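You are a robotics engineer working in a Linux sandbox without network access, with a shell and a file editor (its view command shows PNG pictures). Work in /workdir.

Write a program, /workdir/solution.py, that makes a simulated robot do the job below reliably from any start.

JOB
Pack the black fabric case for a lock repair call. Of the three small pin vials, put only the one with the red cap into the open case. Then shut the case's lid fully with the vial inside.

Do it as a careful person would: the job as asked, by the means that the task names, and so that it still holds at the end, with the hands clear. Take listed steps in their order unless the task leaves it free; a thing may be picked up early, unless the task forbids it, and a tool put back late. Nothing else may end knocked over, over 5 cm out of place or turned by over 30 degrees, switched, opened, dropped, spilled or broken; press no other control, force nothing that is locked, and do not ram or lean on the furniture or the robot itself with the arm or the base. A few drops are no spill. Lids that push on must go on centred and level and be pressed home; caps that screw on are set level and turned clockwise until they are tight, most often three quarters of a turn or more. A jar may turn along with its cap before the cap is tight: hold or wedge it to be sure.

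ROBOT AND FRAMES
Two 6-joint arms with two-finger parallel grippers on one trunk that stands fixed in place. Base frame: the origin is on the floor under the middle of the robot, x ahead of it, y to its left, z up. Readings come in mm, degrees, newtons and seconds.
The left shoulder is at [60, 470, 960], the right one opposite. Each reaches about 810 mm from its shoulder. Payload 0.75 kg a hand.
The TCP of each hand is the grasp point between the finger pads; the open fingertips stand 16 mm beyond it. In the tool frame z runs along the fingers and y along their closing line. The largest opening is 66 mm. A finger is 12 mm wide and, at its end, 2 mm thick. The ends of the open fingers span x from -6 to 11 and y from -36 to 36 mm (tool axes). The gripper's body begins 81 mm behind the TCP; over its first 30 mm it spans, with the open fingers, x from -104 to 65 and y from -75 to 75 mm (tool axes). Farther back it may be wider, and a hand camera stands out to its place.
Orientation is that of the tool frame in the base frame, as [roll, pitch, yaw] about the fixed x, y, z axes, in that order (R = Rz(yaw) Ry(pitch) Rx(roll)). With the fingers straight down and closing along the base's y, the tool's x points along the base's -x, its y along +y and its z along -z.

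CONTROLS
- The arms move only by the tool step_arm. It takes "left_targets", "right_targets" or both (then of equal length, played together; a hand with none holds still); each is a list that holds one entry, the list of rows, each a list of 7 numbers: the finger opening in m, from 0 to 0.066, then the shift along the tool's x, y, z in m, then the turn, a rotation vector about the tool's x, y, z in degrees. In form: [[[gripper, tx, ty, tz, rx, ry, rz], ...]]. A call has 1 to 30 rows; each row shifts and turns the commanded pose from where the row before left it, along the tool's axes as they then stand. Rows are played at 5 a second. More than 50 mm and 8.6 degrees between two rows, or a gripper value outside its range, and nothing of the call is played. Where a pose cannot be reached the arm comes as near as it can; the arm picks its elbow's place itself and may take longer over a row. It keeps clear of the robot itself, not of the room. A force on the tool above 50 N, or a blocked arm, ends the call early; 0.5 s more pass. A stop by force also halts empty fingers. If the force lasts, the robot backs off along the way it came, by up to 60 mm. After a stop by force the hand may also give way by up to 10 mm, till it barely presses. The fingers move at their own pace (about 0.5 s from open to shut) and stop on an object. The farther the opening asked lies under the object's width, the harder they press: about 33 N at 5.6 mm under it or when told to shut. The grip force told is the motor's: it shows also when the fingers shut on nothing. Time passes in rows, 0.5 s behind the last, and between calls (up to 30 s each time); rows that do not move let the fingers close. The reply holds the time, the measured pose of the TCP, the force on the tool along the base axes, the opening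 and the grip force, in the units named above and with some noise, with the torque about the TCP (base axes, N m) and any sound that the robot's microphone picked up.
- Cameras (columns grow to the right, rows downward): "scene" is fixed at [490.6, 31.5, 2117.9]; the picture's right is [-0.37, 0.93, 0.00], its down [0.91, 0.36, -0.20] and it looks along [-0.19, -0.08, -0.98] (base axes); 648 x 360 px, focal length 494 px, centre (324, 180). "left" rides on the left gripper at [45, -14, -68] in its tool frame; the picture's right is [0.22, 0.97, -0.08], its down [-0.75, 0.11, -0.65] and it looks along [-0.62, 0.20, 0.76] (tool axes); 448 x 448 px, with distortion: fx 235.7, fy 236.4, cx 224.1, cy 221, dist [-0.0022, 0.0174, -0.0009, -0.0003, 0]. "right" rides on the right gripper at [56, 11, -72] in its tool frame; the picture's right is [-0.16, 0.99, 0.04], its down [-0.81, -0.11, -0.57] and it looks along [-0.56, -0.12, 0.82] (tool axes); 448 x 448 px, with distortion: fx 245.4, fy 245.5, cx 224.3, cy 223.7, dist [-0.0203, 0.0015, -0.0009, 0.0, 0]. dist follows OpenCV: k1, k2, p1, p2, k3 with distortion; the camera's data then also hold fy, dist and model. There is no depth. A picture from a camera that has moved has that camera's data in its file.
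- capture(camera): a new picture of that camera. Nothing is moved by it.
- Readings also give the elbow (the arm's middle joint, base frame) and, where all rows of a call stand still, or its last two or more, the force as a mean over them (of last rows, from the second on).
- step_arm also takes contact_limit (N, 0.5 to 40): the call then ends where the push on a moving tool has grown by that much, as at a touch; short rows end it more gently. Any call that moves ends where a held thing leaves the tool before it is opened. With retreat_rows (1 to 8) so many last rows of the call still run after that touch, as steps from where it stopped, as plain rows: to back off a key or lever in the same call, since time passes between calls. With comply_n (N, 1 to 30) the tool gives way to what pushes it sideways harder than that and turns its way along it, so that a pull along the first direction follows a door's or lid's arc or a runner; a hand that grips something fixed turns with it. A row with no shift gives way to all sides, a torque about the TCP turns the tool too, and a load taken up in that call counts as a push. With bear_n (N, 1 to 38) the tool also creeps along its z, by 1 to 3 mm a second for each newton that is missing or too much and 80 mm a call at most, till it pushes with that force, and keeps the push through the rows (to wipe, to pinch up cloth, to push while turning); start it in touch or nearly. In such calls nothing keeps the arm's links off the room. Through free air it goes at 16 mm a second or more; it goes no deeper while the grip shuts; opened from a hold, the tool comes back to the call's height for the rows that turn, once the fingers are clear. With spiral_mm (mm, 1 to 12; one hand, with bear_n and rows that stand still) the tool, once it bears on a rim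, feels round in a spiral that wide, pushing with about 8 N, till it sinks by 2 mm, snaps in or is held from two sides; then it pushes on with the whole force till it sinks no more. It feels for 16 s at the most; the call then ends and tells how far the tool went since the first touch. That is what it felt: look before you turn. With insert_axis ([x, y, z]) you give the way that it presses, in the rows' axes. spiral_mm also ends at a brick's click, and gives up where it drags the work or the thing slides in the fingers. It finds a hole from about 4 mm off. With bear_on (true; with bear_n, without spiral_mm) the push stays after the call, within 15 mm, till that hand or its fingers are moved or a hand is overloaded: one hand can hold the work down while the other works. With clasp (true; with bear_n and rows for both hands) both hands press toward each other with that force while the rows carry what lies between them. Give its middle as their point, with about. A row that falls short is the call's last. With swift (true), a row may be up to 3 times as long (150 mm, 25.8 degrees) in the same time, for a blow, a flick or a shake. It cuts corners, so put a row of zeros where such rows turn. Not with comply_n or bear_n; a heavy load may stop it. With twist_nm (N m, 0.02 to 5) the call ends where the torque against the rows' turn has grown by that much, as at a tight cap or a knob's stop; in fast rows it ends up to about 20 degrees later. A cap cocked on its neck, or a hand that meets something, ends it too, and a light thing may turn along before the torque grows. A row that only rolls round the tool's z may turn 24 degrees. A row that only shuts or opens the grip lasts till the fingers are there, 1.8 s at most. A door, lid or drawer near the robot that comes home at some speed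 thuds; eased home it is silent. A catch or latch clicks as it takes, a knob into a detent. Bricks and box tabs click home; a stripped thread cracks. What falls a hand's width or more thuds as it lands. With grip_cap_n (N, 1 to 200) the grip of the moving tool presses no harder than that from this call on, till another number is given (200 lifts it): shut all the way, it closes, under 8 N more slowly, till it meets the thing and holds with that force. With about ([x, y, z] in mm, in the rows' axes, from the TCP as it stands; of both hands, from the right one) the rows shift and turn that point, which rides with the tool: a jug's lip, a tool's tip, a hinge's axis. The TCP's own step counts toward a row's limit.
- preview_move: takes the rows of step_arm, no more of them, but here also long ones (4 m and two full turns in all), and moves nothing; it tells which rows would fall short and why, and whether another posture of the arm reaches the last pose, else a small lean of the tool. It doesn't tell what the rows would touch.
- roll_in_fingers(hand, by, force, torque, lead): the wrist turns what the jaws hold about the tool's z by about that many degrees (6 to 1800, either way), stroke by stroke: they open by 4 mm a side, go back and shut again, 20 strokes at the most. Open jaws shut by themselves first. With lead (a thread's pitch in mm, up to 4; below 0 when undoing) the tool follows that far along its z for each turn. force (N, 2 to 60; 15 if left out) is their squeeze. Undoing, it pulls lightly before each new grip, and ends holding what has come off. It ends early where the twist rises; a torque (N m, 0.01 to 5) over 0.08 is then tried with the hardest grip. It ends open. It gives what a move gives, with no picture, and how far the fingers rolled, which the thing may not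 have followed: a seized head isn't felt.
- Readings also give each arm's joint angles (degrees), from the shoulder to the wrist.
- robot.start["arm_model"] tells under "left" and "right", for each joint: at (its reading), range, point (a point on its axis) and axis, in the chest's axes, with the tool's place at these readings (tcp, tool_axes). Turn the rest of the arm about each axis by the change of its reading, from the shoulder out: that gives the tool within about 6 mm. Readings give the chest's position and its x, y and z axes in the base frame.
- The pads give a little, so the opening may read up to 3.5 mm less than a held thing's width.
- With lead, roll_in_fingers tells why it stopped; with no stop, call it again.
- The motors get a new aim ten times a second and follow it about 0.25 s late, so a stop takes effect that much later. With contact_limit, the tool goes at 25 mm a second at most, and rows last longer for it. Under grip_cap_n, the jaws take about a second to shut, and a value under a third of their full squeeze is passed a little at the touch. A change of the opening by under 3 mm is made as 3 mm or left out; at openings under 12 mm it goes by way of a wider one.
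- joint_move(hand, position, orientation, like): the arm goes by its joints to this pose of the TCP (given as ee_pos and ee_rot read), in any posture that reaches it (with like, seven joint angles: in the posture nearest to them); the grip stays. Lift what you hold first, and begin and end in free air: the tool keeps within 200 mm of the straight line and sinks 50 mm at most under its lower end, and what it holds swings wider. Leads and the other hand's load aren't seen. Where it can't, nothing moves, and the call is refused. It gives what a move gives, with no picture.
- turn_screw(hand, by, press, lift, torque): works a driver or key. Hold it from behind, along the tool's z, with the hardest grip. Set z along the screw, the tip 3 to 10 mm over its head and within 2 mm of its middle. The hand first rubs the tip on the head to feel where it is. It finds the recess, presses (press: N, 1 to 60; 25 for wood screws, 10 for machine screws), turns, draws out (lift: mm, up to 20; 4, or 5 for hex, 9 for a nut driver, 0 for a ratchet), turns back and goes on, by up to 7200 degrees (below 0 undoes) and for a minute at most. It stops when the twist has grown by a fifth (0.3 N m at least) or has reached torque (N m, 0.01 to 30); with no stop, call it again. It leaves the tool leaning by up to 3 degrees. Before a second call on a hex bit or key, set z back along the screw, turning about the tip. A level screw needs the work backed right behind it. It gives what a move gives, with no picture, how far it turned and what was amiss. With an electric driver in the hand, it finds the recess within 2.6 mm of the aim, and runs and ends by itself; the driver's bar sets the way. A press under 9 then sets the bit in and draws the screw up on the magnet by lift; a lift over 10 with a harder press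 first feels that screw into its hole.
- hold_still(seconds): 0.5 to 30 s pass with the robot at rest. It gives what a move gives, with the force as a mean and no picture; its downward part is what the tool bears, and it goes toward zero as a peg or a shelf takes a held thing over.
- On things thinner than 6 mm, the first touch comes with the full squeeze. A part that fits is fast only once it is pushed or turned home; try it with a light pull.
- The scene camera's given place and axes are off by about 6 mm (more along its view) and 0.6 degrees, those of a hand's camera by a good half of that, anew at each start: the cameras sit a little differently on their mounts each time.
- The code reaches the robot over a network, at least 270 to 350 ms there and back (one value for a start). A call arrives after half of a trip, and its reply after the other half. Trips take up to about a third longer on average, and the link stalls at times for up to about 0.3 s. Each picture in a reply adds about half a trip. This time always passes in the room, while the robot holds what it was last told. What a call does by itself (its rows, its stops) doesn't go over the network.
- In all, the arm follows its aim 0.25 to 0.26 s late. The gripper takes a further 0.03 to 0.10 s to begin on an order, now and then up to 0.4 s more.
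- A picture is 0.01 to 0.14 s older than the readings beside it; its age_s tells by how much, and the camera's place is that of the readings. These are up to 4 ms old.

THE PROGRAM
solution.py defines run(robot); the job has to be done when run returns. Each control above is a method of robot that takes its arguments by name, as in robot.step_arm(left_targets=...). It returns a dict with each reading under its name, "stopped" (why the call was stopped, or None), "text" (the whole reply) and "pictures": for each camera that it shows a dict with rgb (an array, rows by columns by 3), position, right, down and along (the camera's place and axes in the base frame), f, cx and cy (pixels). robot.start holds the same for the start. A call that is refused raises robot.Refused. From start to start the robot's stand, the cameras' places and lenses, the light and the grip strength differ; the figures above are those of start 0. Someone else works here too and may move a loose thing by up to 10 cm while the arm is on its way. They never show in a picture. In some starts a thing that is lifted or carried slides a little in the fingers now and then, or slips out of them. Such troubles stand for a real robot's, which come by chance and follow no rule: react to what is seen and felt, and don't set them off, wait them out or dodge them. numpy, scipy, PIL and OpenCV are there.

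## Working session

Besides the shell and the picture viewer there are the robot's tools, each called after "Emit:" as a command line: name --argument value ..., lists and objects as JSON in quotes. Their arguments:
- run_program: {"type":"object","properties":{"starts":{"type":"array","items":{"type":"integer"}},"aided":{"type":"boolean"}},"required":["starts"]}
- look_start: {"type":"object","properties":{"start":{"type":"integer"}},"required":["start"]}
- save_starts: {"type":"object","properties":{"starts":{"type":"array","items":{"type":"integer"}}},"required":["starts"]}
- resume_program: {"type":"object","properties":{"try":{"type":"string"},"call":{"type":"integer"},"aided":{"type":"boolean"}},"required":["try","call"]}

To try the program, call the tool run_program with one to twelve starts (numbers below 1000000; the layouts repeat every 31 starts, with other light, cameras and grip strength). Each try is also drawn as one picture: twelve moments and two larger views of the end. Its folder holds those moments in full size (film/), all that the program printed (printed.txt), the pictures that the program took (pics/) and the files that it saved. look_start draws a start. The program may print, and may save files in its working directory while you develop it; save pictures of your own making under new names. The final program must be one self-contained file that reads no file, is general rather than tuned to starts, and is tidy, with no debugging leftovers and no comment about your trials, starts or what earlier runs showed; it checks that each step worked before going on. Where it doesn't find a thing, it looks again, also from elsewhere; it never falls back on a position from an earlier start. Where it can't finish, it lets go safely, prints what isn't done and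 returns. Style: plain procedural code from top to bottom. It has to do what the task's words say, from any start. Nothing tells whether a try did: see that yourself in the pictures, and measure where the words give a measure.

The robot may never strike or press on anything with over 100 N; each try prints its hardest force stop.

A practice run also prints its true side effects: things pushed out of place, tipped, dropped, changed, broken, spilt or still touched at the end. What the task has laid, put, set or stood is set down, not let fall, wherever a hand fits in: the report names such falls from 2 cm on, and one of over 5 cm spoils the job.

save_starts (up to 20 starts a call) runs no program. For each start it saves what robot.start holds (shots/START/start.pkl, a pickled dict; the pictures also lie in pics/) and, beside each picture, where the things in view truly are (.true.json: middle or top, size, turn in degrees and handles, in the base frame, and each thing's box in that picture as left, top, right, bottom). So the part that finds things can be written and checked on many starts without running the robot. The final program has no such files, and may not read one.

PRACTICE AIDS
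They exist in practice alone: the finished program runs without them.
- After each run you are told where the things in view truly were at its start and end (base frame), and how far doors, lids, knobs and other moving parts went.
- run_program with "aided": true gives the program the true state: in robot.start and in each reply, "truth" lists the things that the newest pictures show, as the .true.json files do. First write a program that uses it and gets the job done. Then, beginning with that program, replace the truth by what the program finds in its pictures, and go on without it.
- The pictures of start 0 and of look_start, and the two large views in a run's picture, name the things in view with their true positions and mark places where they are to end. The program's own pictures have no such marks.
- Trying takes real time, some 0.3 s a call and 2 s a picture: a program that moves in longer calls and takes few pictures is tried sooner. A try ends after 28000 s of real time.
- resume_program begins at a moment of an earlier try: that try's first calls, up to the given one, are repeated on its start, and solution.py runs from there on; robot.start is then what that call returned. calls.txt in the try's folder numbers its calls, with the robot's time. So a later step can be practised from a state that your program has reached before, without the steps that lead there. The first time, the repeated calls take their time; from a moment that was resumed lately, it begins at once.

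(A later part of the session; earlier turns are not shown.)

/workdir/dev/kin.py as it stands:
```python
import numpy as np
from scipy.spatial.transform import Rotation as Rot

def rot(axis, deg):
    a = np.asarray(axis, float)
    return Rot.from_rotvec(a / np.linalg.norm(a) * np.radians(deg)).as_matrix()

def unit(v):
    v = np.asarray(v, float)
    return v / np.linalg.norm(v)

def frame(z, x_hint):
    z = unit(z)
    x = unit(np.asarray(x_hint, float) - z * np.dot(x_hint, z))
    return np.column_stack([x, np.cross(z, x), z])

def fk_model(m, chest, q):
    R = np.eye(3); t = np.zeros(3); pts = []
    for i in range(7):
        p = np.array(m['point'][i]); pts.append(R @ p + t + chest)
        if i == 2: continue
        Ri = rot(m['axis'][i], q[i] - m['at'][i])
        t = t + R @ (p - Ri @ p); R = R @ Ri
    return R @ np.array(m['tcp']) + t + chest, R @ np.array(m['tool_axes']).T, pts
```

Emit:
run_program --starts '[0]' --aided true

```text
start 0: the program ran to its end; ended at 46 s after 30 calls; force stops 0; side effects: none; picture: runs/003_start0/film.png
truly, at the start (base frame, mm): pin vial middle [392.0, 142.0, 974.0], turned -1.0 degrees; programmer case top [437.0, -148.0, 976.0], turned -1.0 degrees; programmer case lid middle [440.0, 8.0, 1090.0], turned to 110.0 degrees (shut 0.0, open 110.0); pin vial middle [454.0, 231.0, 974.0], turned -1.0 degrees; programmer case middle [437.0, -148.0, 985.0], turned -1.0 degrees; pin vial middle [512.0, 140.0, 974.0], turned -1.0 degrees
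truly, at the end (base frame, mm): pin vial middle [392.0, 142.0, 974.0], turned -1.0 degrees; programmer case top [437.0, -148.0, 976.0], turned -1.0 degrees; programmer case lid middle [440.0, 8.0, 1090.0], turned to 110.0 degrees (shut 0.0, open 110.0); programmer case middle [437.0, -148.0, 985.0], turned -1.0 degrees; pin vial middle [512.0, 140.0, 974.0], turned -1.0 degrees; pin vial middle [454.0, 231.0, 974.0], turned -1.0 degrees
truly, parts that move: programmer case lid turns from 0 (shut) to 110 (open) degrees: 110 at the start, 110 to 110 on the way, 110 at the end; top tool cabinet drawer slides from 0 (shut) to 375 (open) mm: 0 at the start, 0 to 0 on the way, 0 at the end; second tool cabinet drawer slides from 0 (shut) to 375 (open) mm: 0 at the start, 0 to 0 on the way, 0 at the end; third tool cabinet drawer slides from 0 (shut) to 375 (open) mm: 0 at the start, 0 to 0 on the way, 0 at the end
6, 0.0, 79.9, 0.0, 116.9, 0.0]
right_elbow: [31.1, -469.9, 1264.9]
right joints allow a turn about the tool's z of: [170.0, -170.0]
chest position: [0.2, -0.0, 960.1]
chest axes: [[1.0, 0.0, 0.0], [0.0, 1.0, 0.0], [0.0, 0.0, 1.0]]
go right [ 300. -470. 1200.] err [-1.2 -0.2 -0.1] [ 0.   0.1 -0.1] None [-7.7, -1.4, -12.3] [0.0, -16.6, 0.0, 79.9, 0.0, 116.9, 0.0] [] 3.1
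go right [ 300. -470. 1200.] err [-1.2 -0.2 -0.1] [ 0.   0.1 -0.1] None [-7.9, -1.8, -12.3] [0.0, -16.6, 0.0, 79.9, 0.0, 116.9, 0.0] [] 4.6
go right [ 300. -470. 1200.] err [-1.2 -0.2 -0.1] [ 0.   0.1 -0.1] None [-8.3, -1.1, -12.6] [0.0, -16.6, 0.0, 79.9, 0.0, 116.9, 0.0] [] 6.0
go right [ 380. -250. 1200.] err [0.  0.5 0.8] [-0.  -0.1 -0.4] None [-15.0, -11.5, -17.8] [34.6, 16.0, 0.0, 39.8, -0.1, 124.1, -10.1] [] 8.8
taken
go right [ 420. -160. 1130.] err [ 1.3  0.6 -0.9] [-0.4  0.1 -0.1] None [-14.3, -12.8, -10.3] [40.8, 36.0, 0.0, 21.4, -0.3, 122.9, -4.3] [] 11.6
go right [ 400. -200. 1130.] err [  3.3   2.6 -11.9] [-1.2  1.1  0.1] None [12.8, 8.6, 7.8] [32.6, -1.0, 0.0, 84.7, 13.6, 71.4, -28.9] [] 14.4
go right [ 330. -320. 1200.] err [ 4.3  1.  -4.1] [-0.4  0.5 -0.1] None [8.6, 4.7, 3.8] [16.2, -19.7, 0.0, 88.7, 19.9, 89.0, -40.1] [] 17.3
go left [ 392.  200. 1130.] err [-0.7  1.4 -1.9] [0.7 0.3 0.4] None [-13.1, 7.9, -10.1] [29.3, 5.4, 0.0, 73.7, 21.3, 89.0, -59.5] [] 21.9
go left [ 392.  170. 1040.] err [-0.1  0.5  2.4] [ 0.3 -0.5  0.2] None [2.3, -1.2, 7.0] [33.1, 7.3, 0.0, 87.7, 21.5, 72.2, -62.1] [] 24.5
go left [ 392.  230. 1180.] err [  2.3  -2.5 -12.5] [1.  1.1 0. ] None [-5.1, 1.2, -10.1] [25.5, 6.4, 0.0, 64.4, 22.5, 99.0, -59.8] [] 28.1
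go left [ 300.  230. 1300.] err [ 2.6 -3.1 -3.8] [ 0.9  0.4 -0.3] None [8.9, -3.1, 12.3] [30.9, -26.3, 0.0, 87.6, 27.4, 65.9, -28.3] [] 30.7
go right [ 300. -230. 1300.] err [ 2.9  3.3 -7.9] [-1.3  0.8  0.2] None [4.5, -1.7, -3.3] [31.2, -26.4, 0.0, 88.3, 26.9, 65.7, -28.0] [] 33.0
go left [ 300.   30. 1330.] err [-0.9 -1.2 -5.8] [ 1.  -0.2  0.2] None [-9.8, 10.9, -10.2] [45.4, -2.5, 0.0, 79.8, 76.0, 46.1, -71.5] [] 35.7
go right [ 300.  -60. 1330.] err [ 1.3 -0.3 -4. ] [-0.6 -0.3 -0.5] None [-9.0, -8.2, -7.5] [41.3, -6.4, 0.0, 84.1, 78.3, 49.6, -73.5] [] 38.4
go right [ 300.  -60. 1330.] err [ 0.   1.2 -2.5] [-0.6 -0.8 -0.2] None [-0.2, -1.4, 3.6] [41.4, -6.2, 0.0, 83.8, 78.5, 49.8, 16.1] [] 43.7
right hand would fall short: row 1 (row 1: the arm is stretched; short by 195.0 mm and 0.0 degrees; no clear posture reaches the last pose from here)
```

```bash
cd /workdir; ls -R runs/003_start0 | head -70; head -c 2500 runs/003_start0/printed.txt; cat runs/003_start0/calls.txt | cut -c1-150 | head; cat > sheet.py <<'E'
import sys,glob,cv2,numpy as np,os
def g(im,gam=0.6): return (255*(im/255.)**gam).astype(np.uint8)
def sheet(files,name='z.png',cols=4,gam=0.6,size=448):
    ims=[]
    for f in files:
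        im=g(cv2.imread(f),gam)
        if im.shape[1]!=im.shape[0]:
            c=np.zeros((648,648,3),np.uint8); c[:360]=im; im=c
        im=cv2.resize(im,(size,size),interpolation=cv2.INTER_AREA if size<im.shape[0] else cv2.INTER_CUBIC)
        cv2.putText(im,os.path.basename(f)[:-4],(3,15),0,0.5,(0,255,255),1); ims.append(im)
    while len(ims)%cols: ims.append(ims[0]*0)
    cv2.imwrite(name,np.vstack([np.hstack(ims[i:i+cols]) for i in range(0,len(ims),cols)]))
if __name__=='__main__':
    fs=sorted(sum([glob.glob(a) for a in sys.argv[1:]],[]))
    sheet(fs)
E
python3 sheet.py 'runs/003_start0/pics/0[0-9][1-9]*[tf].png' 'runs/003_start0/pics/0[1-9]0*[tf].png'
```

```text
runs/003_start0:
calls.txt
film
film.png
log.pkl
pics
printed.txt
solution.py

runs/003_start0/film:
00_0s.png
01_6s.png
02_12s.png
03_17s.png
04_24s.png
05_25s.png
06_25s.png
07_31s.png
08_38s.png
09_40s.png
10_45s.png
11_46s.png

runs/003_start0/pics:
000_left.json
000_left.png
000_right.json
000_right.png
000_scene.json
000_scene.png
007_right.json
007_right.png
010_right.json
010_right.png
012_right.json
012_right.png
015_right.json
015_right.png
017_left.json
017_left.png
020_left.json
020_left.png
021_scene.json
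021_scene.png
029_right.json
029_right.png
030_left.json
030_left.png
031_scene.json
031_scene.png
033_right.json
033_right.png
034_left.json
034_left.png
035_scene.json
035_scene.png
[{'name': 'pin vial', 'centre': [392.0, 142.0, 974.0], 'size': [22.0, 22.0, 39.0], 'yaw': -1.0, 'tilt': 90, 'foot_top_z': [960.0, 989.0]}, {'name': 'programmer case', 'top': [437.0, -148.0, 976.0], 'size': [230.0, 160.0], 'yaw': -1.0}, {'name': 'programmer case lid', 'centre': [440.0, 8.0, 1090.0], 'handles': [[440.0, 26.0, 1194.0]], 'moves': 'turns', 'axis': [-1.0, 0.02, 0.0], 'pivot': [439.0, -50.0, 1007.0], 'now': 110.0, 'shut_open': [0.0, 110.0]}, {'name': 'pin vial', 'centre': [454.0, 231.0, 974.0], 'size': [22.0, 22.0, 39.0], 'yaw': -1.0, 'tilt': 90, 'foot_top_z': [960.0, 989.0]}, {'name': 'programmer case', 'centre': [437.0, -148.0, 985.0], 'size': [280.0, 196.0, 42.0], 'yaw': -1.0, 'tilt': 0, 'foot_top_z': [964.0, 1006.0]}, {'name': 'pin vial', 'centre': [512.0, 140.0, 974.0], 'size': [22.0, 22.0, 39.0], 'yaw': -1.0, 'tilt': 90, 'foot_top_z': [960.0, 989.0]}]
go right [ 300. -470. 1200.] err [-1.2 -0.2 -0.1] [ 0.   0.1 -0.1] None [-8.3, -1.6, -12.1] [0.0, -16.6, 0.0, 79.9, 0.0, 116.9, 0.0] [] 1.5
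time_s: 1.5
left_ee_pos: [300.3, 470.4, 1157.4]
left_ee_rot: [-179.9, -0.4, 180.0]
left_wrist_force: [0.1, 0.1, 2.0]
left_mean force: [0.53, -1.09, 1.08]
left_moment: [0.13, -0.04, 0.04]
left_grip_width: 66.0
left_gripper_force: 0.1
left_joint angles: [-0.2, -19.3, 0.0, 91.0, 0.2, 108.8, -0.2]
left_elbow: [17.0, 470.0, 1263.0]
right_ee_pos: [298.8, -470.2, 1199.9]
right_ee_rot: [180.0, -0.1, 179.9]
right_wrist_force: [-8.3, -1.6, -12.1]
right_mean force: [-8.07, -0.51, -11.5]
right_moment: [0.09, -0.43, 0.02]
right_grip_width: 66.0
right_gripper_force: 0.1
right_joint angles: [0.0, -16.6, 0.0, 79.9, 0.0, 116.9, 0.0]
right_elbow: [31.1, -469.9, 1264.9]
right joints allow a turn about the tool's z of: [170.0, -170.0]
chest position: [0.2, -0.0, 960.1]
chest axes: [[1.0, 0.0, 0.0], [0.0, 1.0, 0.0], [0.0, 0.0, 1.0]]
go right [ 300. -470. 1200.] err [-1.2 -0.2 -0.1] [ 0.   0.1 -0.1] None [-7.7, -1.4, -12.3] [0.0, -16.6, 0.0, 79.9, 0.0, 116.9, 0.0] [] 3.1
go right [ 300. -470. 1200.] err [-1.2 -0.2 -0.1] [ 0.   0.1 -0.1] None [-7.9, -1.8, -12.3] [0.0, -16.6, 0.0, 79.9, 0.0, 116.9, 0.0] [] 4.6
go right [ 300. -470. 1200.] err [-1.2 -0.2 -0.1] [ 0.   0.1 -0.1] None [-8.3, -1.1, -12.6] [0.0, -16.6, 0.0, 79.9, 0.0, 116.9, 0.0] [] 6.0
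go right [ 380. -250. 1200.] err [0.  0.5 0.8] [-0.  -0.1 -0.4] None [-15.0, -11.5, -17.8] [34.6, 16.0, 0.0, 39.8, -0.1, 124.1, -10.1] [] 8.8
taken
go right [ 420. -160. 1130.] err [ 1.3  0.6 -0.9] [-0.4  0.1 -0.1] None [-14.3, -12.8, -1 1.5 s step_arm
2 3.1 s step_arm
3 4.6 s step_arm
4 6.0 s step_arm
5 8.8 s step_arm
6 9.2 s capture
7 11.6 s step_arm
8 11.9 s capture
9 14.4 s step_arm
10 14.7 s capture
```

View /workdir/z.png

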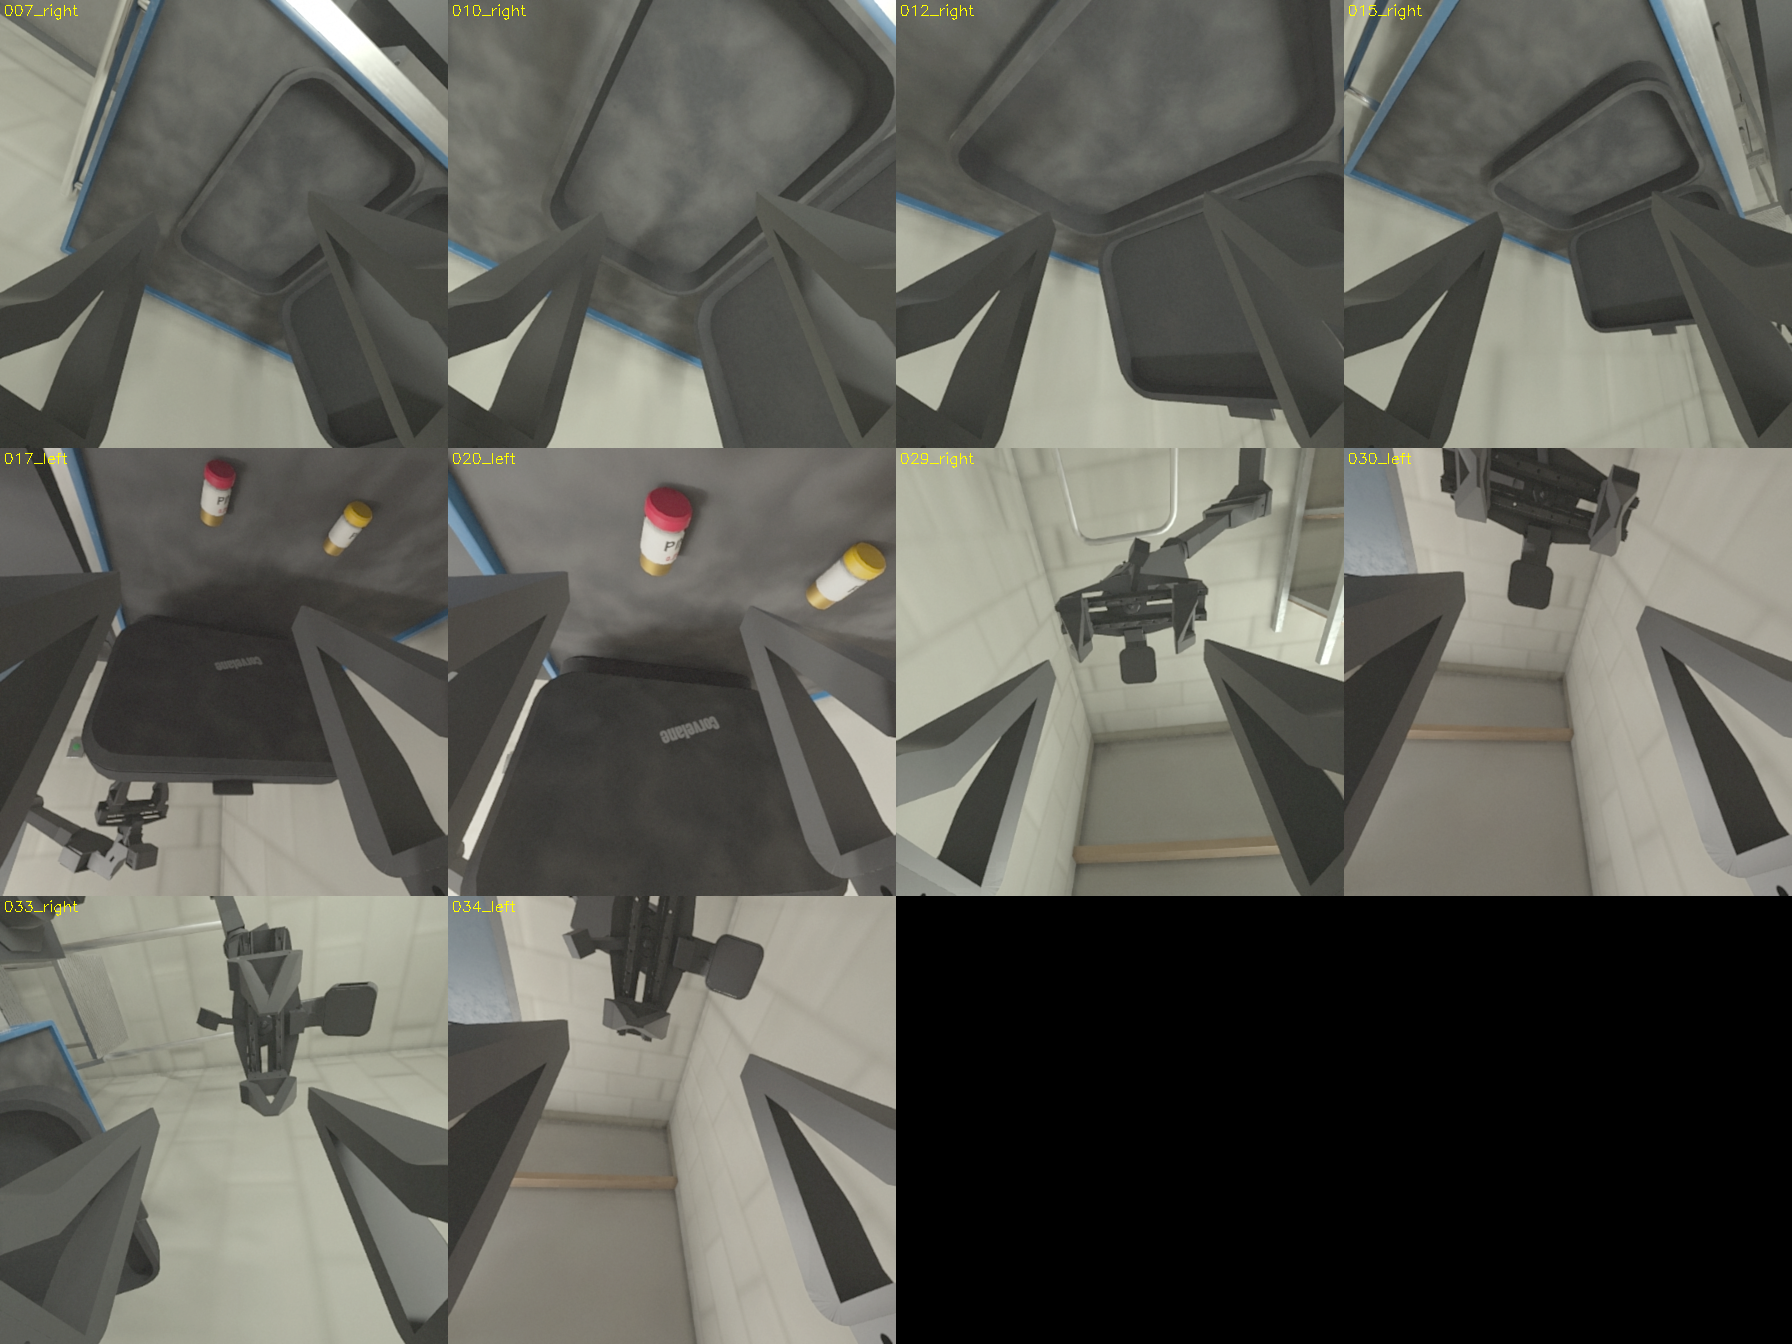

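View /workdir/runs/003_start0/film.png

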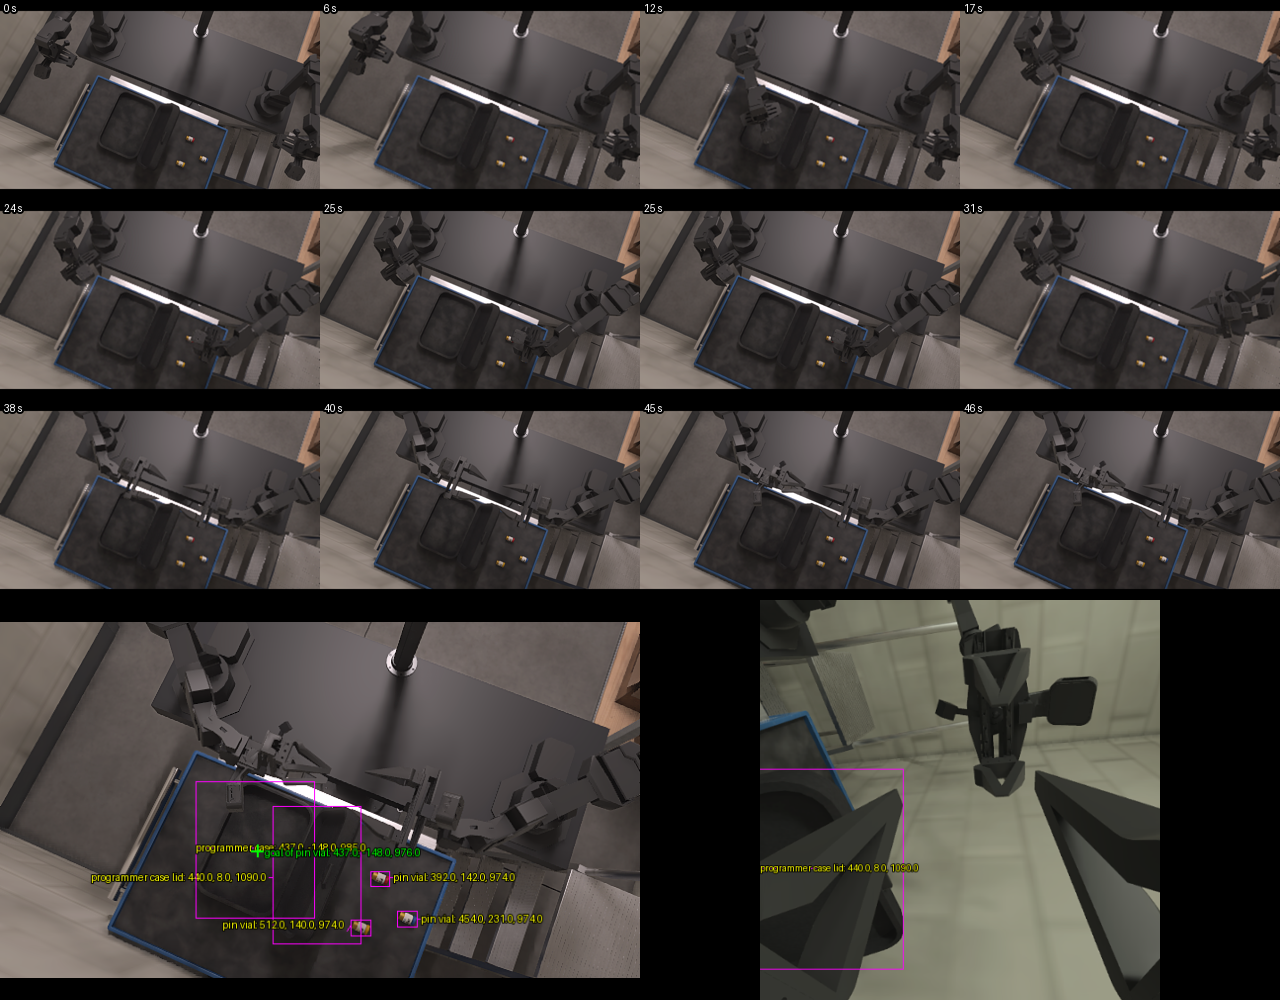

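```bash
cd /workdir; cat > dev/feas.py <<'E'
import sys,json,pickle,itertools
sys.path.insert(0,'dev')
from kin import *
def box(x,y,z,n=4): return np.array(list(itertools.product(np.linspace(*x,n),np.linspace(*y,n),np.linspace(*z,n))))
def hand_pts(w):
    P=[]
    for s in (-1,1):
        for t in np.linspace(0,1,7):
            z=16-t*90
            for x in (-6-t*14,6+t*14):
                for y in (w/2,w/2+3+t*38): P.append([x,s*y,z])
    P=np.array(P)
    return np.vstack([P,box((-25,25),(-66,66),(-111,-81),5),box((-104,-60),(-22,22),(-125,-85),3),box((38,65),(-28,28),(-85,-58),3),box((-35,30),(-28,28),(-230,-111),4)])
def sd_rbox(q,hx,hy,r,z0,z1):
    dx=np.abs(q[...,0])-hx+r; dy=np.abs(q[...,1])-hy+r
    d=np.hypot(np.maximum(dx,0),np.maximum(dy,0))+np.minimum(np.maximum(dx,dy),0)-r
    dz=np.abs(q[...,2]-(z0+z1)/2)-(z1-z0)/2
    return d,dz
def comb(d,dz): return np.hypot(np.maximum(d,0),np.maximum(dz,0))+np.minimum(np.maximum(d,dz),0)
def clear(q,ang):
    # q in case frame, z from table
    d,dz=sd_rbox(q,140,98,35,0,42)
    wall=comb(np.abs(d+5)-5,dz)
    a=np.radians(ang); u=np.array([0,-np.cos(a),np.sin(a)]); n=np.array([0,np.sin(a),np.cos(a)])
    r=q-np.array([0,98,43]); l=np.stack([r[...,0],r@u-98,r@n],-1)
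    lid=comb(*sd_rbox(l,140,98,35,0,52))
    return wall,lid
def ik(sh,side,p,R):
    W=p-R[:,2]*200-sh
    q1=np.arctan2(W[1],W[0]); r=np.hypot(W[0],W[1]); D=np.hypot(r,W[2])
    if D>600: return None
    a=np.arccos((305.8**2+D*D-300**2)/(2*305.8*D)); e=np.arctan2(W[2],r)+a
    E=sh+305.8*np.array([np.cos(e)*np.cos(q1),np.cos(e)*np.sin(q1),np.sin(e)])
    f=unit(W+sh-E); q5=np.degrees(np.arccos(f@R[:,2]))
    return E,W+sh,q5,D
if __name__=='__main__':
  H=hand_pts(34)
  for s in range(31):
    t=json.load(open(f'shots/{s}/pics/000_scene.true.json'))['things']
    top=[x for x in t if 'top' in x][0]; lid=[x for x in t if 'pivot' in x][0]
    C=np.array(top['top'])-[0,0,12]; Rc=rot([0,0,1],top['yaw'])
    best=(-99,)
    sh=np.array([60,470,960.]) if s!=18 else np.array([60,-470,960.])
    for x,y,az,tilt in itertools.product((-100,-85,-70,-50),(-40,-20,0,20,40,55),range(-60,31,15),(10,20,30,40,50,60)):
        z=rot([0,0,1],az)@rot([0,1,0],-tilt)@np.array([0,0,-1.])
        p=np.array([x,y,12+16.])
        for roll in (-60,-30,0,30,60):
            R=rot([0,0,1],az)@rot([0,1,0],-tilt)@frame([0,0,-1],[-1,0,0])@rot([0,0,1],roll)
            k=ik(sh,1,C+Rc@p,Rc@R)
            if k is None: break
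            if k[2]>120 or k[3]>592: break
            Q=H@R.T+p
            w,l=clear(Q,lid['now'])
            arm=(np.linspace(k[0],k[1],10)-C)@Rc
            la=clear(arm,lid['now'])[1].min()-30
            c=min(w.min()+8,l.min(),la,Q[:,2].min()+50)
            if c>best[0]: best=(round(c,1),x,y,az,tilt,roll,'wall',round(w.min()),'lid',round(l.min()),'arm',round(la),'D',round(k[3]))
    print(s,top['top'],top['yaw'],best,flush=True)
E
python3 dev/feas.py
```

```text
0 [437.0, -148.0, 976.0] -1.0 (np.float64(8.1), -50, -40, -45, 60, 30, 'wall', 0, 'lid', 14, 'arm', 17, 'D', 586)
1 [409.0, -2.0, 980.0] -4.0 (np.float64(37.5), -85, -20, 0, 10, 0, 'wall', 30, 'lid', 70, 'arm', 38, 'D', 583)
2 [580.0, -51.0, 967.0] -3.0 (np.float64(11.9), -100, -20, -45, 40, -30, 'wall', 4, 'lid', 16, 'arm', 44, 'D', 579)
3 [482.0, -98.0, 970.0] 3.0 (np.float64(13.4), -85, 0, -30, 40, -30, 'wall', 5, 'lid', 17, 'arm', 52, 'D', 588)
4 [435.0, -114.0, 981.0] -6.0 (np.float64(14.8), -100, -20, -60, 30, -60, 'wall', 7, 'lid', 23, 'arm', 15, 'D', 592)
5 [503.0, -102.0, 981.0] 1.0 (np.float64(8.1), -50, -40, -45, 60, 30, 'wall', 0, 'lid', 9, 'arm', 19, 'D', 578)
6 [506.0, -135.0, 964.0] -2.0 (np.float64(7.3), -85, 0, -30, 50, -30, 'wall', 1, 'lid', 7, 'arm', 67, 'D', 589)
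7 [425.0, -9.0, 976.0] 4.0 (np.float64(30.4), -85, 0, 0, 20, 0, 'wall', 25, 'lid', 45, 'arm', 30, 'D', 577)
8 [484.0, -54.0, 973.0] 6.0 (np.float64(21.1), -85, 0, -30, 30, -30, 'wall', 13, 'lid', 24, 'arm', 37, 'D', 587)
9 [473.0, -108.0, 977.0] 4.0 (np.float64(8.3), -100, -20, -60, 40, -30, 'wall', 0, 'lid', 10, 'arm', 14, 'D', 585)
10 [490.0, -23.0, 974.0] -3.0 (np.float64(30.0), -85, 0, -30, 20, -30, 'wall', 23, 'lid', 30, 'arm', 37, 'D', 578)
11 [398.0, -78.0, 962.0] 0.0 (np.float64(26.6), -85, 20, 0, 30, 0, 'wall', 19, 'lid', 27, 'arm', 51, 'D', 582)
12 [529.0, -31.0, 972.0] 1.0 (np.float64(21.1), -85, 0, -30, 30, -30, 'wall', 13, 'lid', 24, 'arm', 51, 'D', 578)
13 [528.0, -66.0, 970.0] 1.0 (np.float64(13.4), -85, 0, -30, 40, -30, 'wall', 5, 'lid', 17, 'arm', 59, 'D', 575)
14 [550.0, -104.0, 965.0] -5.0 (np.float64(7.8), -85, -20, -30, 50, -30, 'wall', 0, 'lid', 22, 'arm', 72, 'D', 590)
15 [506.0, -42.0, 968.0] 6.0 (np.float64(21.1), -85, 0, -30, 30, -30, 'wall', 13, 'lid', 24, 'arm', 40, 'D', 585)
16 [407.0, -109.0, 974.0] -5.0 (np.float64(21.1), -85, 0, -30, 30, -30, 'wall', 13, 'lid', 24, 'arm', 42, 'D', 582)
17 [454.0, -87.0, 976.0] 5.0 (np.float64(13.4), -85, 0, -30, 40, -30, 'wall', 5, 'lid', 17, 'arm', 47, 'D', 576)
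18 [409.0, -689.0, 970.0] -42.0 (np.float64(46.7), -50, -20, -60, 10, 30, 'wall', 39, 'lid', 53, 'arm', 115, 'D', 413)
19 [437.0, 7.0, 974.0] 5.0 (np.float64(32.5), -85, 0, 0, 20, 0, 'wall', 25, 'lid', 45, 'arm', 33, 'D', 570)
20 [493.0, -53.0, 978.0] -38.0 (np.float64(32.5), -85, 0, 0, 20, 0, 'wall', 25, 'lid', 48, 'arm', 119, 'D', 575)
21 [473.0, -59.0, 969.0] 3.0 (np.float64(21.1), -85, 0, -30, 30, -30, 'wall', 13, 'lid', 24, 'arm', 41, 'D', 578)
22 [441.0, -68.0, 981.0] -3.0 (np.float64(26.6), -85, 20, 0, 30, 0, 'wall', 19, 'lid', 27, 'arm', 64, 'D', 584)
23 [421.0, -108.0, 975.0] -6.0 (np.float64(21.1), -85, 0, -30, 30, -30, 'wall', 13, 'lid', 24, 'arm', 44, 'D', 583)
24 [446.0, -15.0, 966.0] 2.0 (np.float64(32.5), -85, 0, 0, 20, 0, 'wall', 25, 'lid', 48, 'arm', 44, 'D', 582)
25 [486.0, -155.0, 981.0] -6.0 (np.float64(6.1), -100, -20, -45, 50, -30, 'wall', -2, 'lid', 12, 'arm', 53, 'D', 587)
26 [428.0, 3.0, 964.0] 5.0 (np.float64(32.5), -85, 0, 0, 20, 0, 'wall', 25, 'lid', 48, 'arm', 36, 'D', 566)
27 [420.0, -107.0, 973.0] -7.0 (np.float64(21.1), -85, 0, -30, 30, -30, 'wall', 13, 'lid', 22, 'arm', 40, 'D', 579)
28 [441.0, -30.0, 975.0] 1.0 (np.float64(31.1), -85, -20, -30, 20, -30, 'wall', 23, 'lid', 52, 'arm', 33, 'D', 585)
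29 [491.0, -160.0, 963.0] -6.0 (np.float64(6.1), -100, -20, -45, 50, -30, 'wall', -2, 'lid', 12, 'arm', 53, 'D', 589)
30 [423.0, 1.0, 973.0] 5.0 (np.float64(32.5), -85, 0, 0, 20, 0, 'wall', 25, 'lid', 48, 'arm', 34, 'D', 569)
```

```bash
cd /workdir; cat > dev/util.py <<'E'
import sys,json,pickle,cv2
sys.path.insert(0,'/workdir/dev')
from kin import *
def loadpic(base):
    c=json.load(open(base+'.json'))
    c={k:(np.array(v,float) if isinstance(v,list) else v) for k,v in c.items()}
    c['rgb']=cv2.imread(base+'.png')[:,:,::-1].copy()
    return c
def camR(c): 
    M=np.column_stack([c['right'],c['down'],c['along']]); u,_,vt=np.linalg.svd(M); return u@vt
def proj(c,P):
    q=(np.atleast_2d(P)-c['position'])@camR(c)
    z=np.where(q[:,2]>1,q[:,2],np.nan)
    x,y=q[:,0]/z,q[:,1]/z
    if 'dist' in c:
        k1,k2,p1,p2,k3=c['dist']; r=x*x+y*y; s=1+k1*r+k2*r*r+k3*r**3
        x,y=x*s+2*p1*x*y+p2*(r+2*x*x), y*s+p1*(r+2*y*y)+2*p2*x*y
        x[r>3]=np.nan
    return np.column_stack([x*c['f']+c['cx'],y*c.get('fy',c['f'])+c['cy']])
def ray(c,uv):
    uv=np.atleast_2d(uv).astype(float)
    K=np.array([[c['f'],0,c['cx']],[0,c.get('fy',c['f']),c['cy']],[0,0,1]])
    n=cv2.undistortPoints(uv[:,None],K,np.array(c.get('dist',np.zeros(5)),float))[:,0]
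    return np.column_stack([n,np.ones(len(n))])@camR(c).T
def onz(c,uv,z):
    d=ray(c,uv); return c['position']+d*((z-c['position'][2])/d[:,2])[:,None]
def rr(hx,hy,r,n=8):
    P=[]
    for k,(sx,sy) in enumerate(((1,1),(-1,1),(-1,-1),(1,-1))):
        for a in np.linspace(0,90,n)+90*k:
            P.append([sx*(hx-r)+r*np.cos(np.radians(a)),sy*(hy-r)+r*np.sin(np.radians(a))])
    P=np.array(P+P[:1]); Q=[]
    for a,b in zip(P[:-1],P[1:]): Q+=list(np.linspace(a,b,max(1,int(np.linalg.norm(b-a)/4)),endpoint=False))
    return np.array(Q)
def gam(im,g=0.6): return (255*(im/255.)**g).astype(np.uint8)
def truth(s):
    t=json.load(open(f'/workdir/shots/{s}/pics/000_scene.true.json'))['things']
    top=[x for x in t if 'top' in x][0]; lid=[x for x in t if 'pivot' in x][0]
    v=[x for x in t if x['name']=='pin vial']
    ax=-np.array(lid['axis']); 
    return dict(C=np.array(top['top'])-[0,0,12],yaw=top['yaw'],lid=lid['now'],vials=v)
def dots(im,uv,col,k=1):
    for u,v in uv:
        if np.isfinite(u) and abs(u)<5000 and abs(v)<5000: cv2.circle(im,(int((u+.5)*k),int((v+.5)*k)),1,col,-1)
E
cat > dev/ov.py <<'E'
from util import *
T=truth(0); Rc=rot([0,0,1],T['yaw']); out=[]
for n in ('007_right','012_right','015_right','017_left','020_left','033_right'):
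    c=loadpic('/workdir/runs/003_start0/pics/'+n)
    im=cv2.resize(gam(c['rgb'][:,:,::-1]),None,fx=1.4,fy=1.4,interpolation=cv2.INTER_CUBIC)
    o=rr(140,98,35)
    dots(im,proj(c,np.c_[o,np.full(len(o),42)]@Rc.T+T['C']),(0,255,0),1.4)
    a=np.radians(T['lid']); u=np.array([0,-np.cos(a),np.sin(a)]); nn=np.array([0,np.sin(a),np.cos(a)])
    for h in (0,52):
        L=np.array([0,98,43])+o[:,:1]*[1,0,0]+(o[:,1:]+98)*u+h*nn
        dots(im,proj(c,L@Rc.T+T['C']),(255,255,0),1.4)
    for v in T['vials']: dots(im,proj(c,np.array(v['centre'])+np.linspace(-19.5,19.5,9)[:,None]*Rc[:,1]),(0,255,0),1.4)
    h=n.split('_')[1]
    out.append(im)
cv2.imwrite('/workdir/z.png',np.vstack([np.hstack(out[:3]),np.hstack(out[3:])]))
E
cd dev; python3 ov.py
```

```text
(no output)
```

View /workdir/z.png

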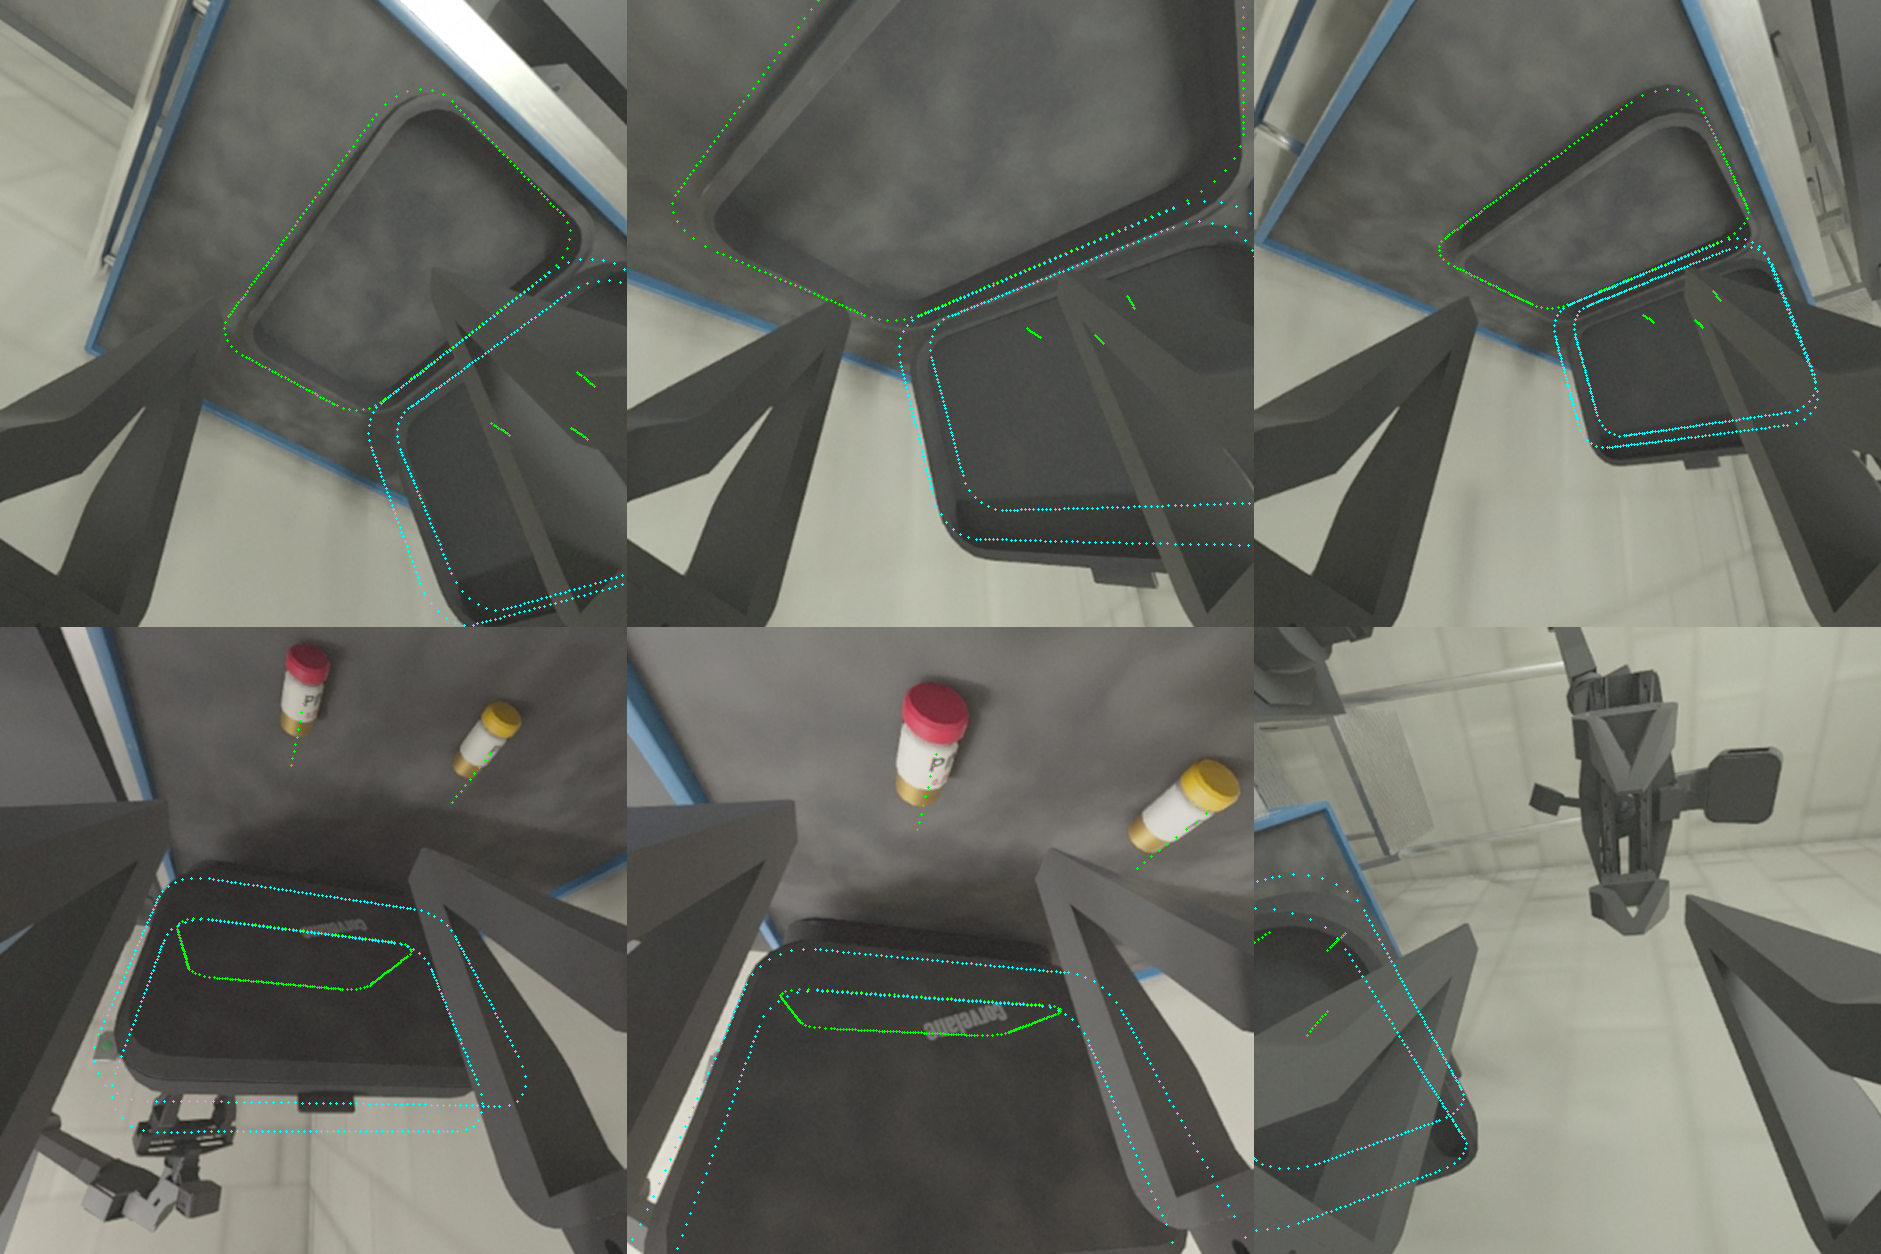

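```bash
cd /workdir; cat > dev/plib.py <<'E'
import pickle
def pose(r,h):
    return np.array(r[h+'_ee_pos']), Rot.from_euler('xyz', r[h+'_ee_rot'], degrees=True).as_matrix()
class P:
    def __init__(s,robot):
        s.robot=robot; s.log=[]; S=robot.start
        s.cmd={h:pose(S,h) for h in ('left','right')}; s.g={'left':.066,'right':.066}
    def path(s,h,way,g=None,hold=2,step=30,**kw):
        if g is not None: s.g[h]=g
        g=s.g[h]
        rows=[]
        p0,R0=s.cmd[h]
        for p,R in way:
            p=np.array(p,float)
            rv=Rot.from_matrix(R0.T@R).as_rotvec()
            n=int(max(1,np.ceil(np.linalg.norm(p-p0)/step),np.ceil(np.degrees(np.linalg.norm(rv))/7)))
            Rc=R0
            for i in range(n):
                rows.append([g,*(Rc.T@(p-p0)/n/1000),*np.degrees(rv/n)])
                Rc=Rc@Rot.from_rotvec(rv/n).as_matrix()
            p0,R0=p,R
        rows+=[[g,0,0,0,0,0,0]]*hold
        for i in range(0,len(rows),30):
            r=s.robot.step_arm(**{h+'_targets':[[[float(x) for x in w] for w in rows[i:i+30]]]},**kw)
            if r['stopped']: break
        s.cmd[h]=(p,R)
        pm,Rm=pose(r,h)
        print('go',h,np.round(p),'err',np.round(pm-p,1),np.round(Rot.from_matrix(Rm@R.T).as_rotvec(degrees=True),1),r['stopped'],r[h+'_wrist_force'],'w',r[h+'_grip_width'],r[h+'_gripper_force'],r['time_s'],[l for l in r['text'].split('\n') if not l.startswith(('left','right','chest','time'))])
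        s.log.append((h,p,R,r))
        return r
    def go(s,h,p,R,**kw): return s.path(h,[(p,R)],**kw)
    def cap(s,c):
        r=s.robot.capture(camera=c); s.log.append(('cap',c,None,r)); return r
    def save(s): pickle.dump(s.log,open('log.pkl','wb'))
D=frame([0,0,-1],[-1,0,0])
E
cat > dev/probe2.py <<'E'
def run(robot):
    a=P(robot); T=robot.start['truth']
    top=[x for x in T if 'top' in x][0]; C=np.array(top['top'])-[0,0,12]; Rc=rot([0,0,1],top['yaw'])
    W=lambda *p: C+Rc@np.array(p,float)
    Rl=Rc@rot([0,0,1],-90)@rot([0,1,0],-25)@D
    a.go('left',W(-50,400,200),Rl); a.cap('left')
    a.go('left',W(-50,340,130),Rl); a.cap('left')
    a.go('left',W(-10,340,130),Rl); a.cap('left')
    a.go('left',W(-50,340,130),Rl); a.cap('left')
    a.go('left',W(-50,340,80),Rl); a.cap('left')
    a.go('left',W(-50,340,130),Rl); a.cap('left')
    a.go('left',W(-50,310,60),Rl); a.cap('left')
    r=a.go('left',W(-50,290,-10),Rl,step=5,hold=0,contact_limit=5); print(r['text'])
    r=robot.hold_still(seconds=0.5); print(pose(r,'left')[0],r['left_wrist_force'])
    p,R=pose(r,'left'); a.cmd['left']=(p,Rl)
    a.cap('left'); a.cap('scene')
    a.go('left',p+[0,0,2],Rl)
    a.go('left',p+[0,0,2],Rl,g=0.0,hold=4); a.cap('left')
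    a.go('left',p+[0,0,30],Rl); a.cap('left')
    a.go('left',p+[0,0,2],Rl,step=8);a.go('left',p+[0,0,2],Rl,g=0.05); a.cap('left')
    a.go('left',W(-50,340,130),Rl)
    a.go('left',W(-50,340,200),Rl,g=0); a.cap('left')
    def lidpose(ang,r=165,n=52,x=-60):
        t=np.radians(ang); u=np.array([0,-np.cos(t),np.sin(t)]); nn=np.array([0,np.sin(t),np.cos(t)])
        tip=W(*(np.array([x,98,43])+r*u+n*nn))
        tilt=np.interp(ang,[0,60,120],[45,60,75])
        R=Rc@rot([0,0,1],-65)@rot([0,1,0],-tilt)@D
        return tip-16*R[:,2],R
    a.path('left',[lidpose(122)])
    for ang in (105,95,85,75,65,55,45,35,25,15,5,0):
        a.path('left',[lidpose(ang)],step=8)
        r=a.cap('scene'); print(ang,[(x['now']) for x in r['truth'] if 'pivot' in x],[(x['top'],x['yaw']) for x in r['truth'] if 'top' in x])
    a.cap('left')
    p,R=a.cmd['left']; a.go('left',p+[0,40,60],R); r=a.cap('scene')
    a.save()
E
cat dev/kin.py dev/plib.py dev/probe2.py > solution.py
```

```text
(no output)
```

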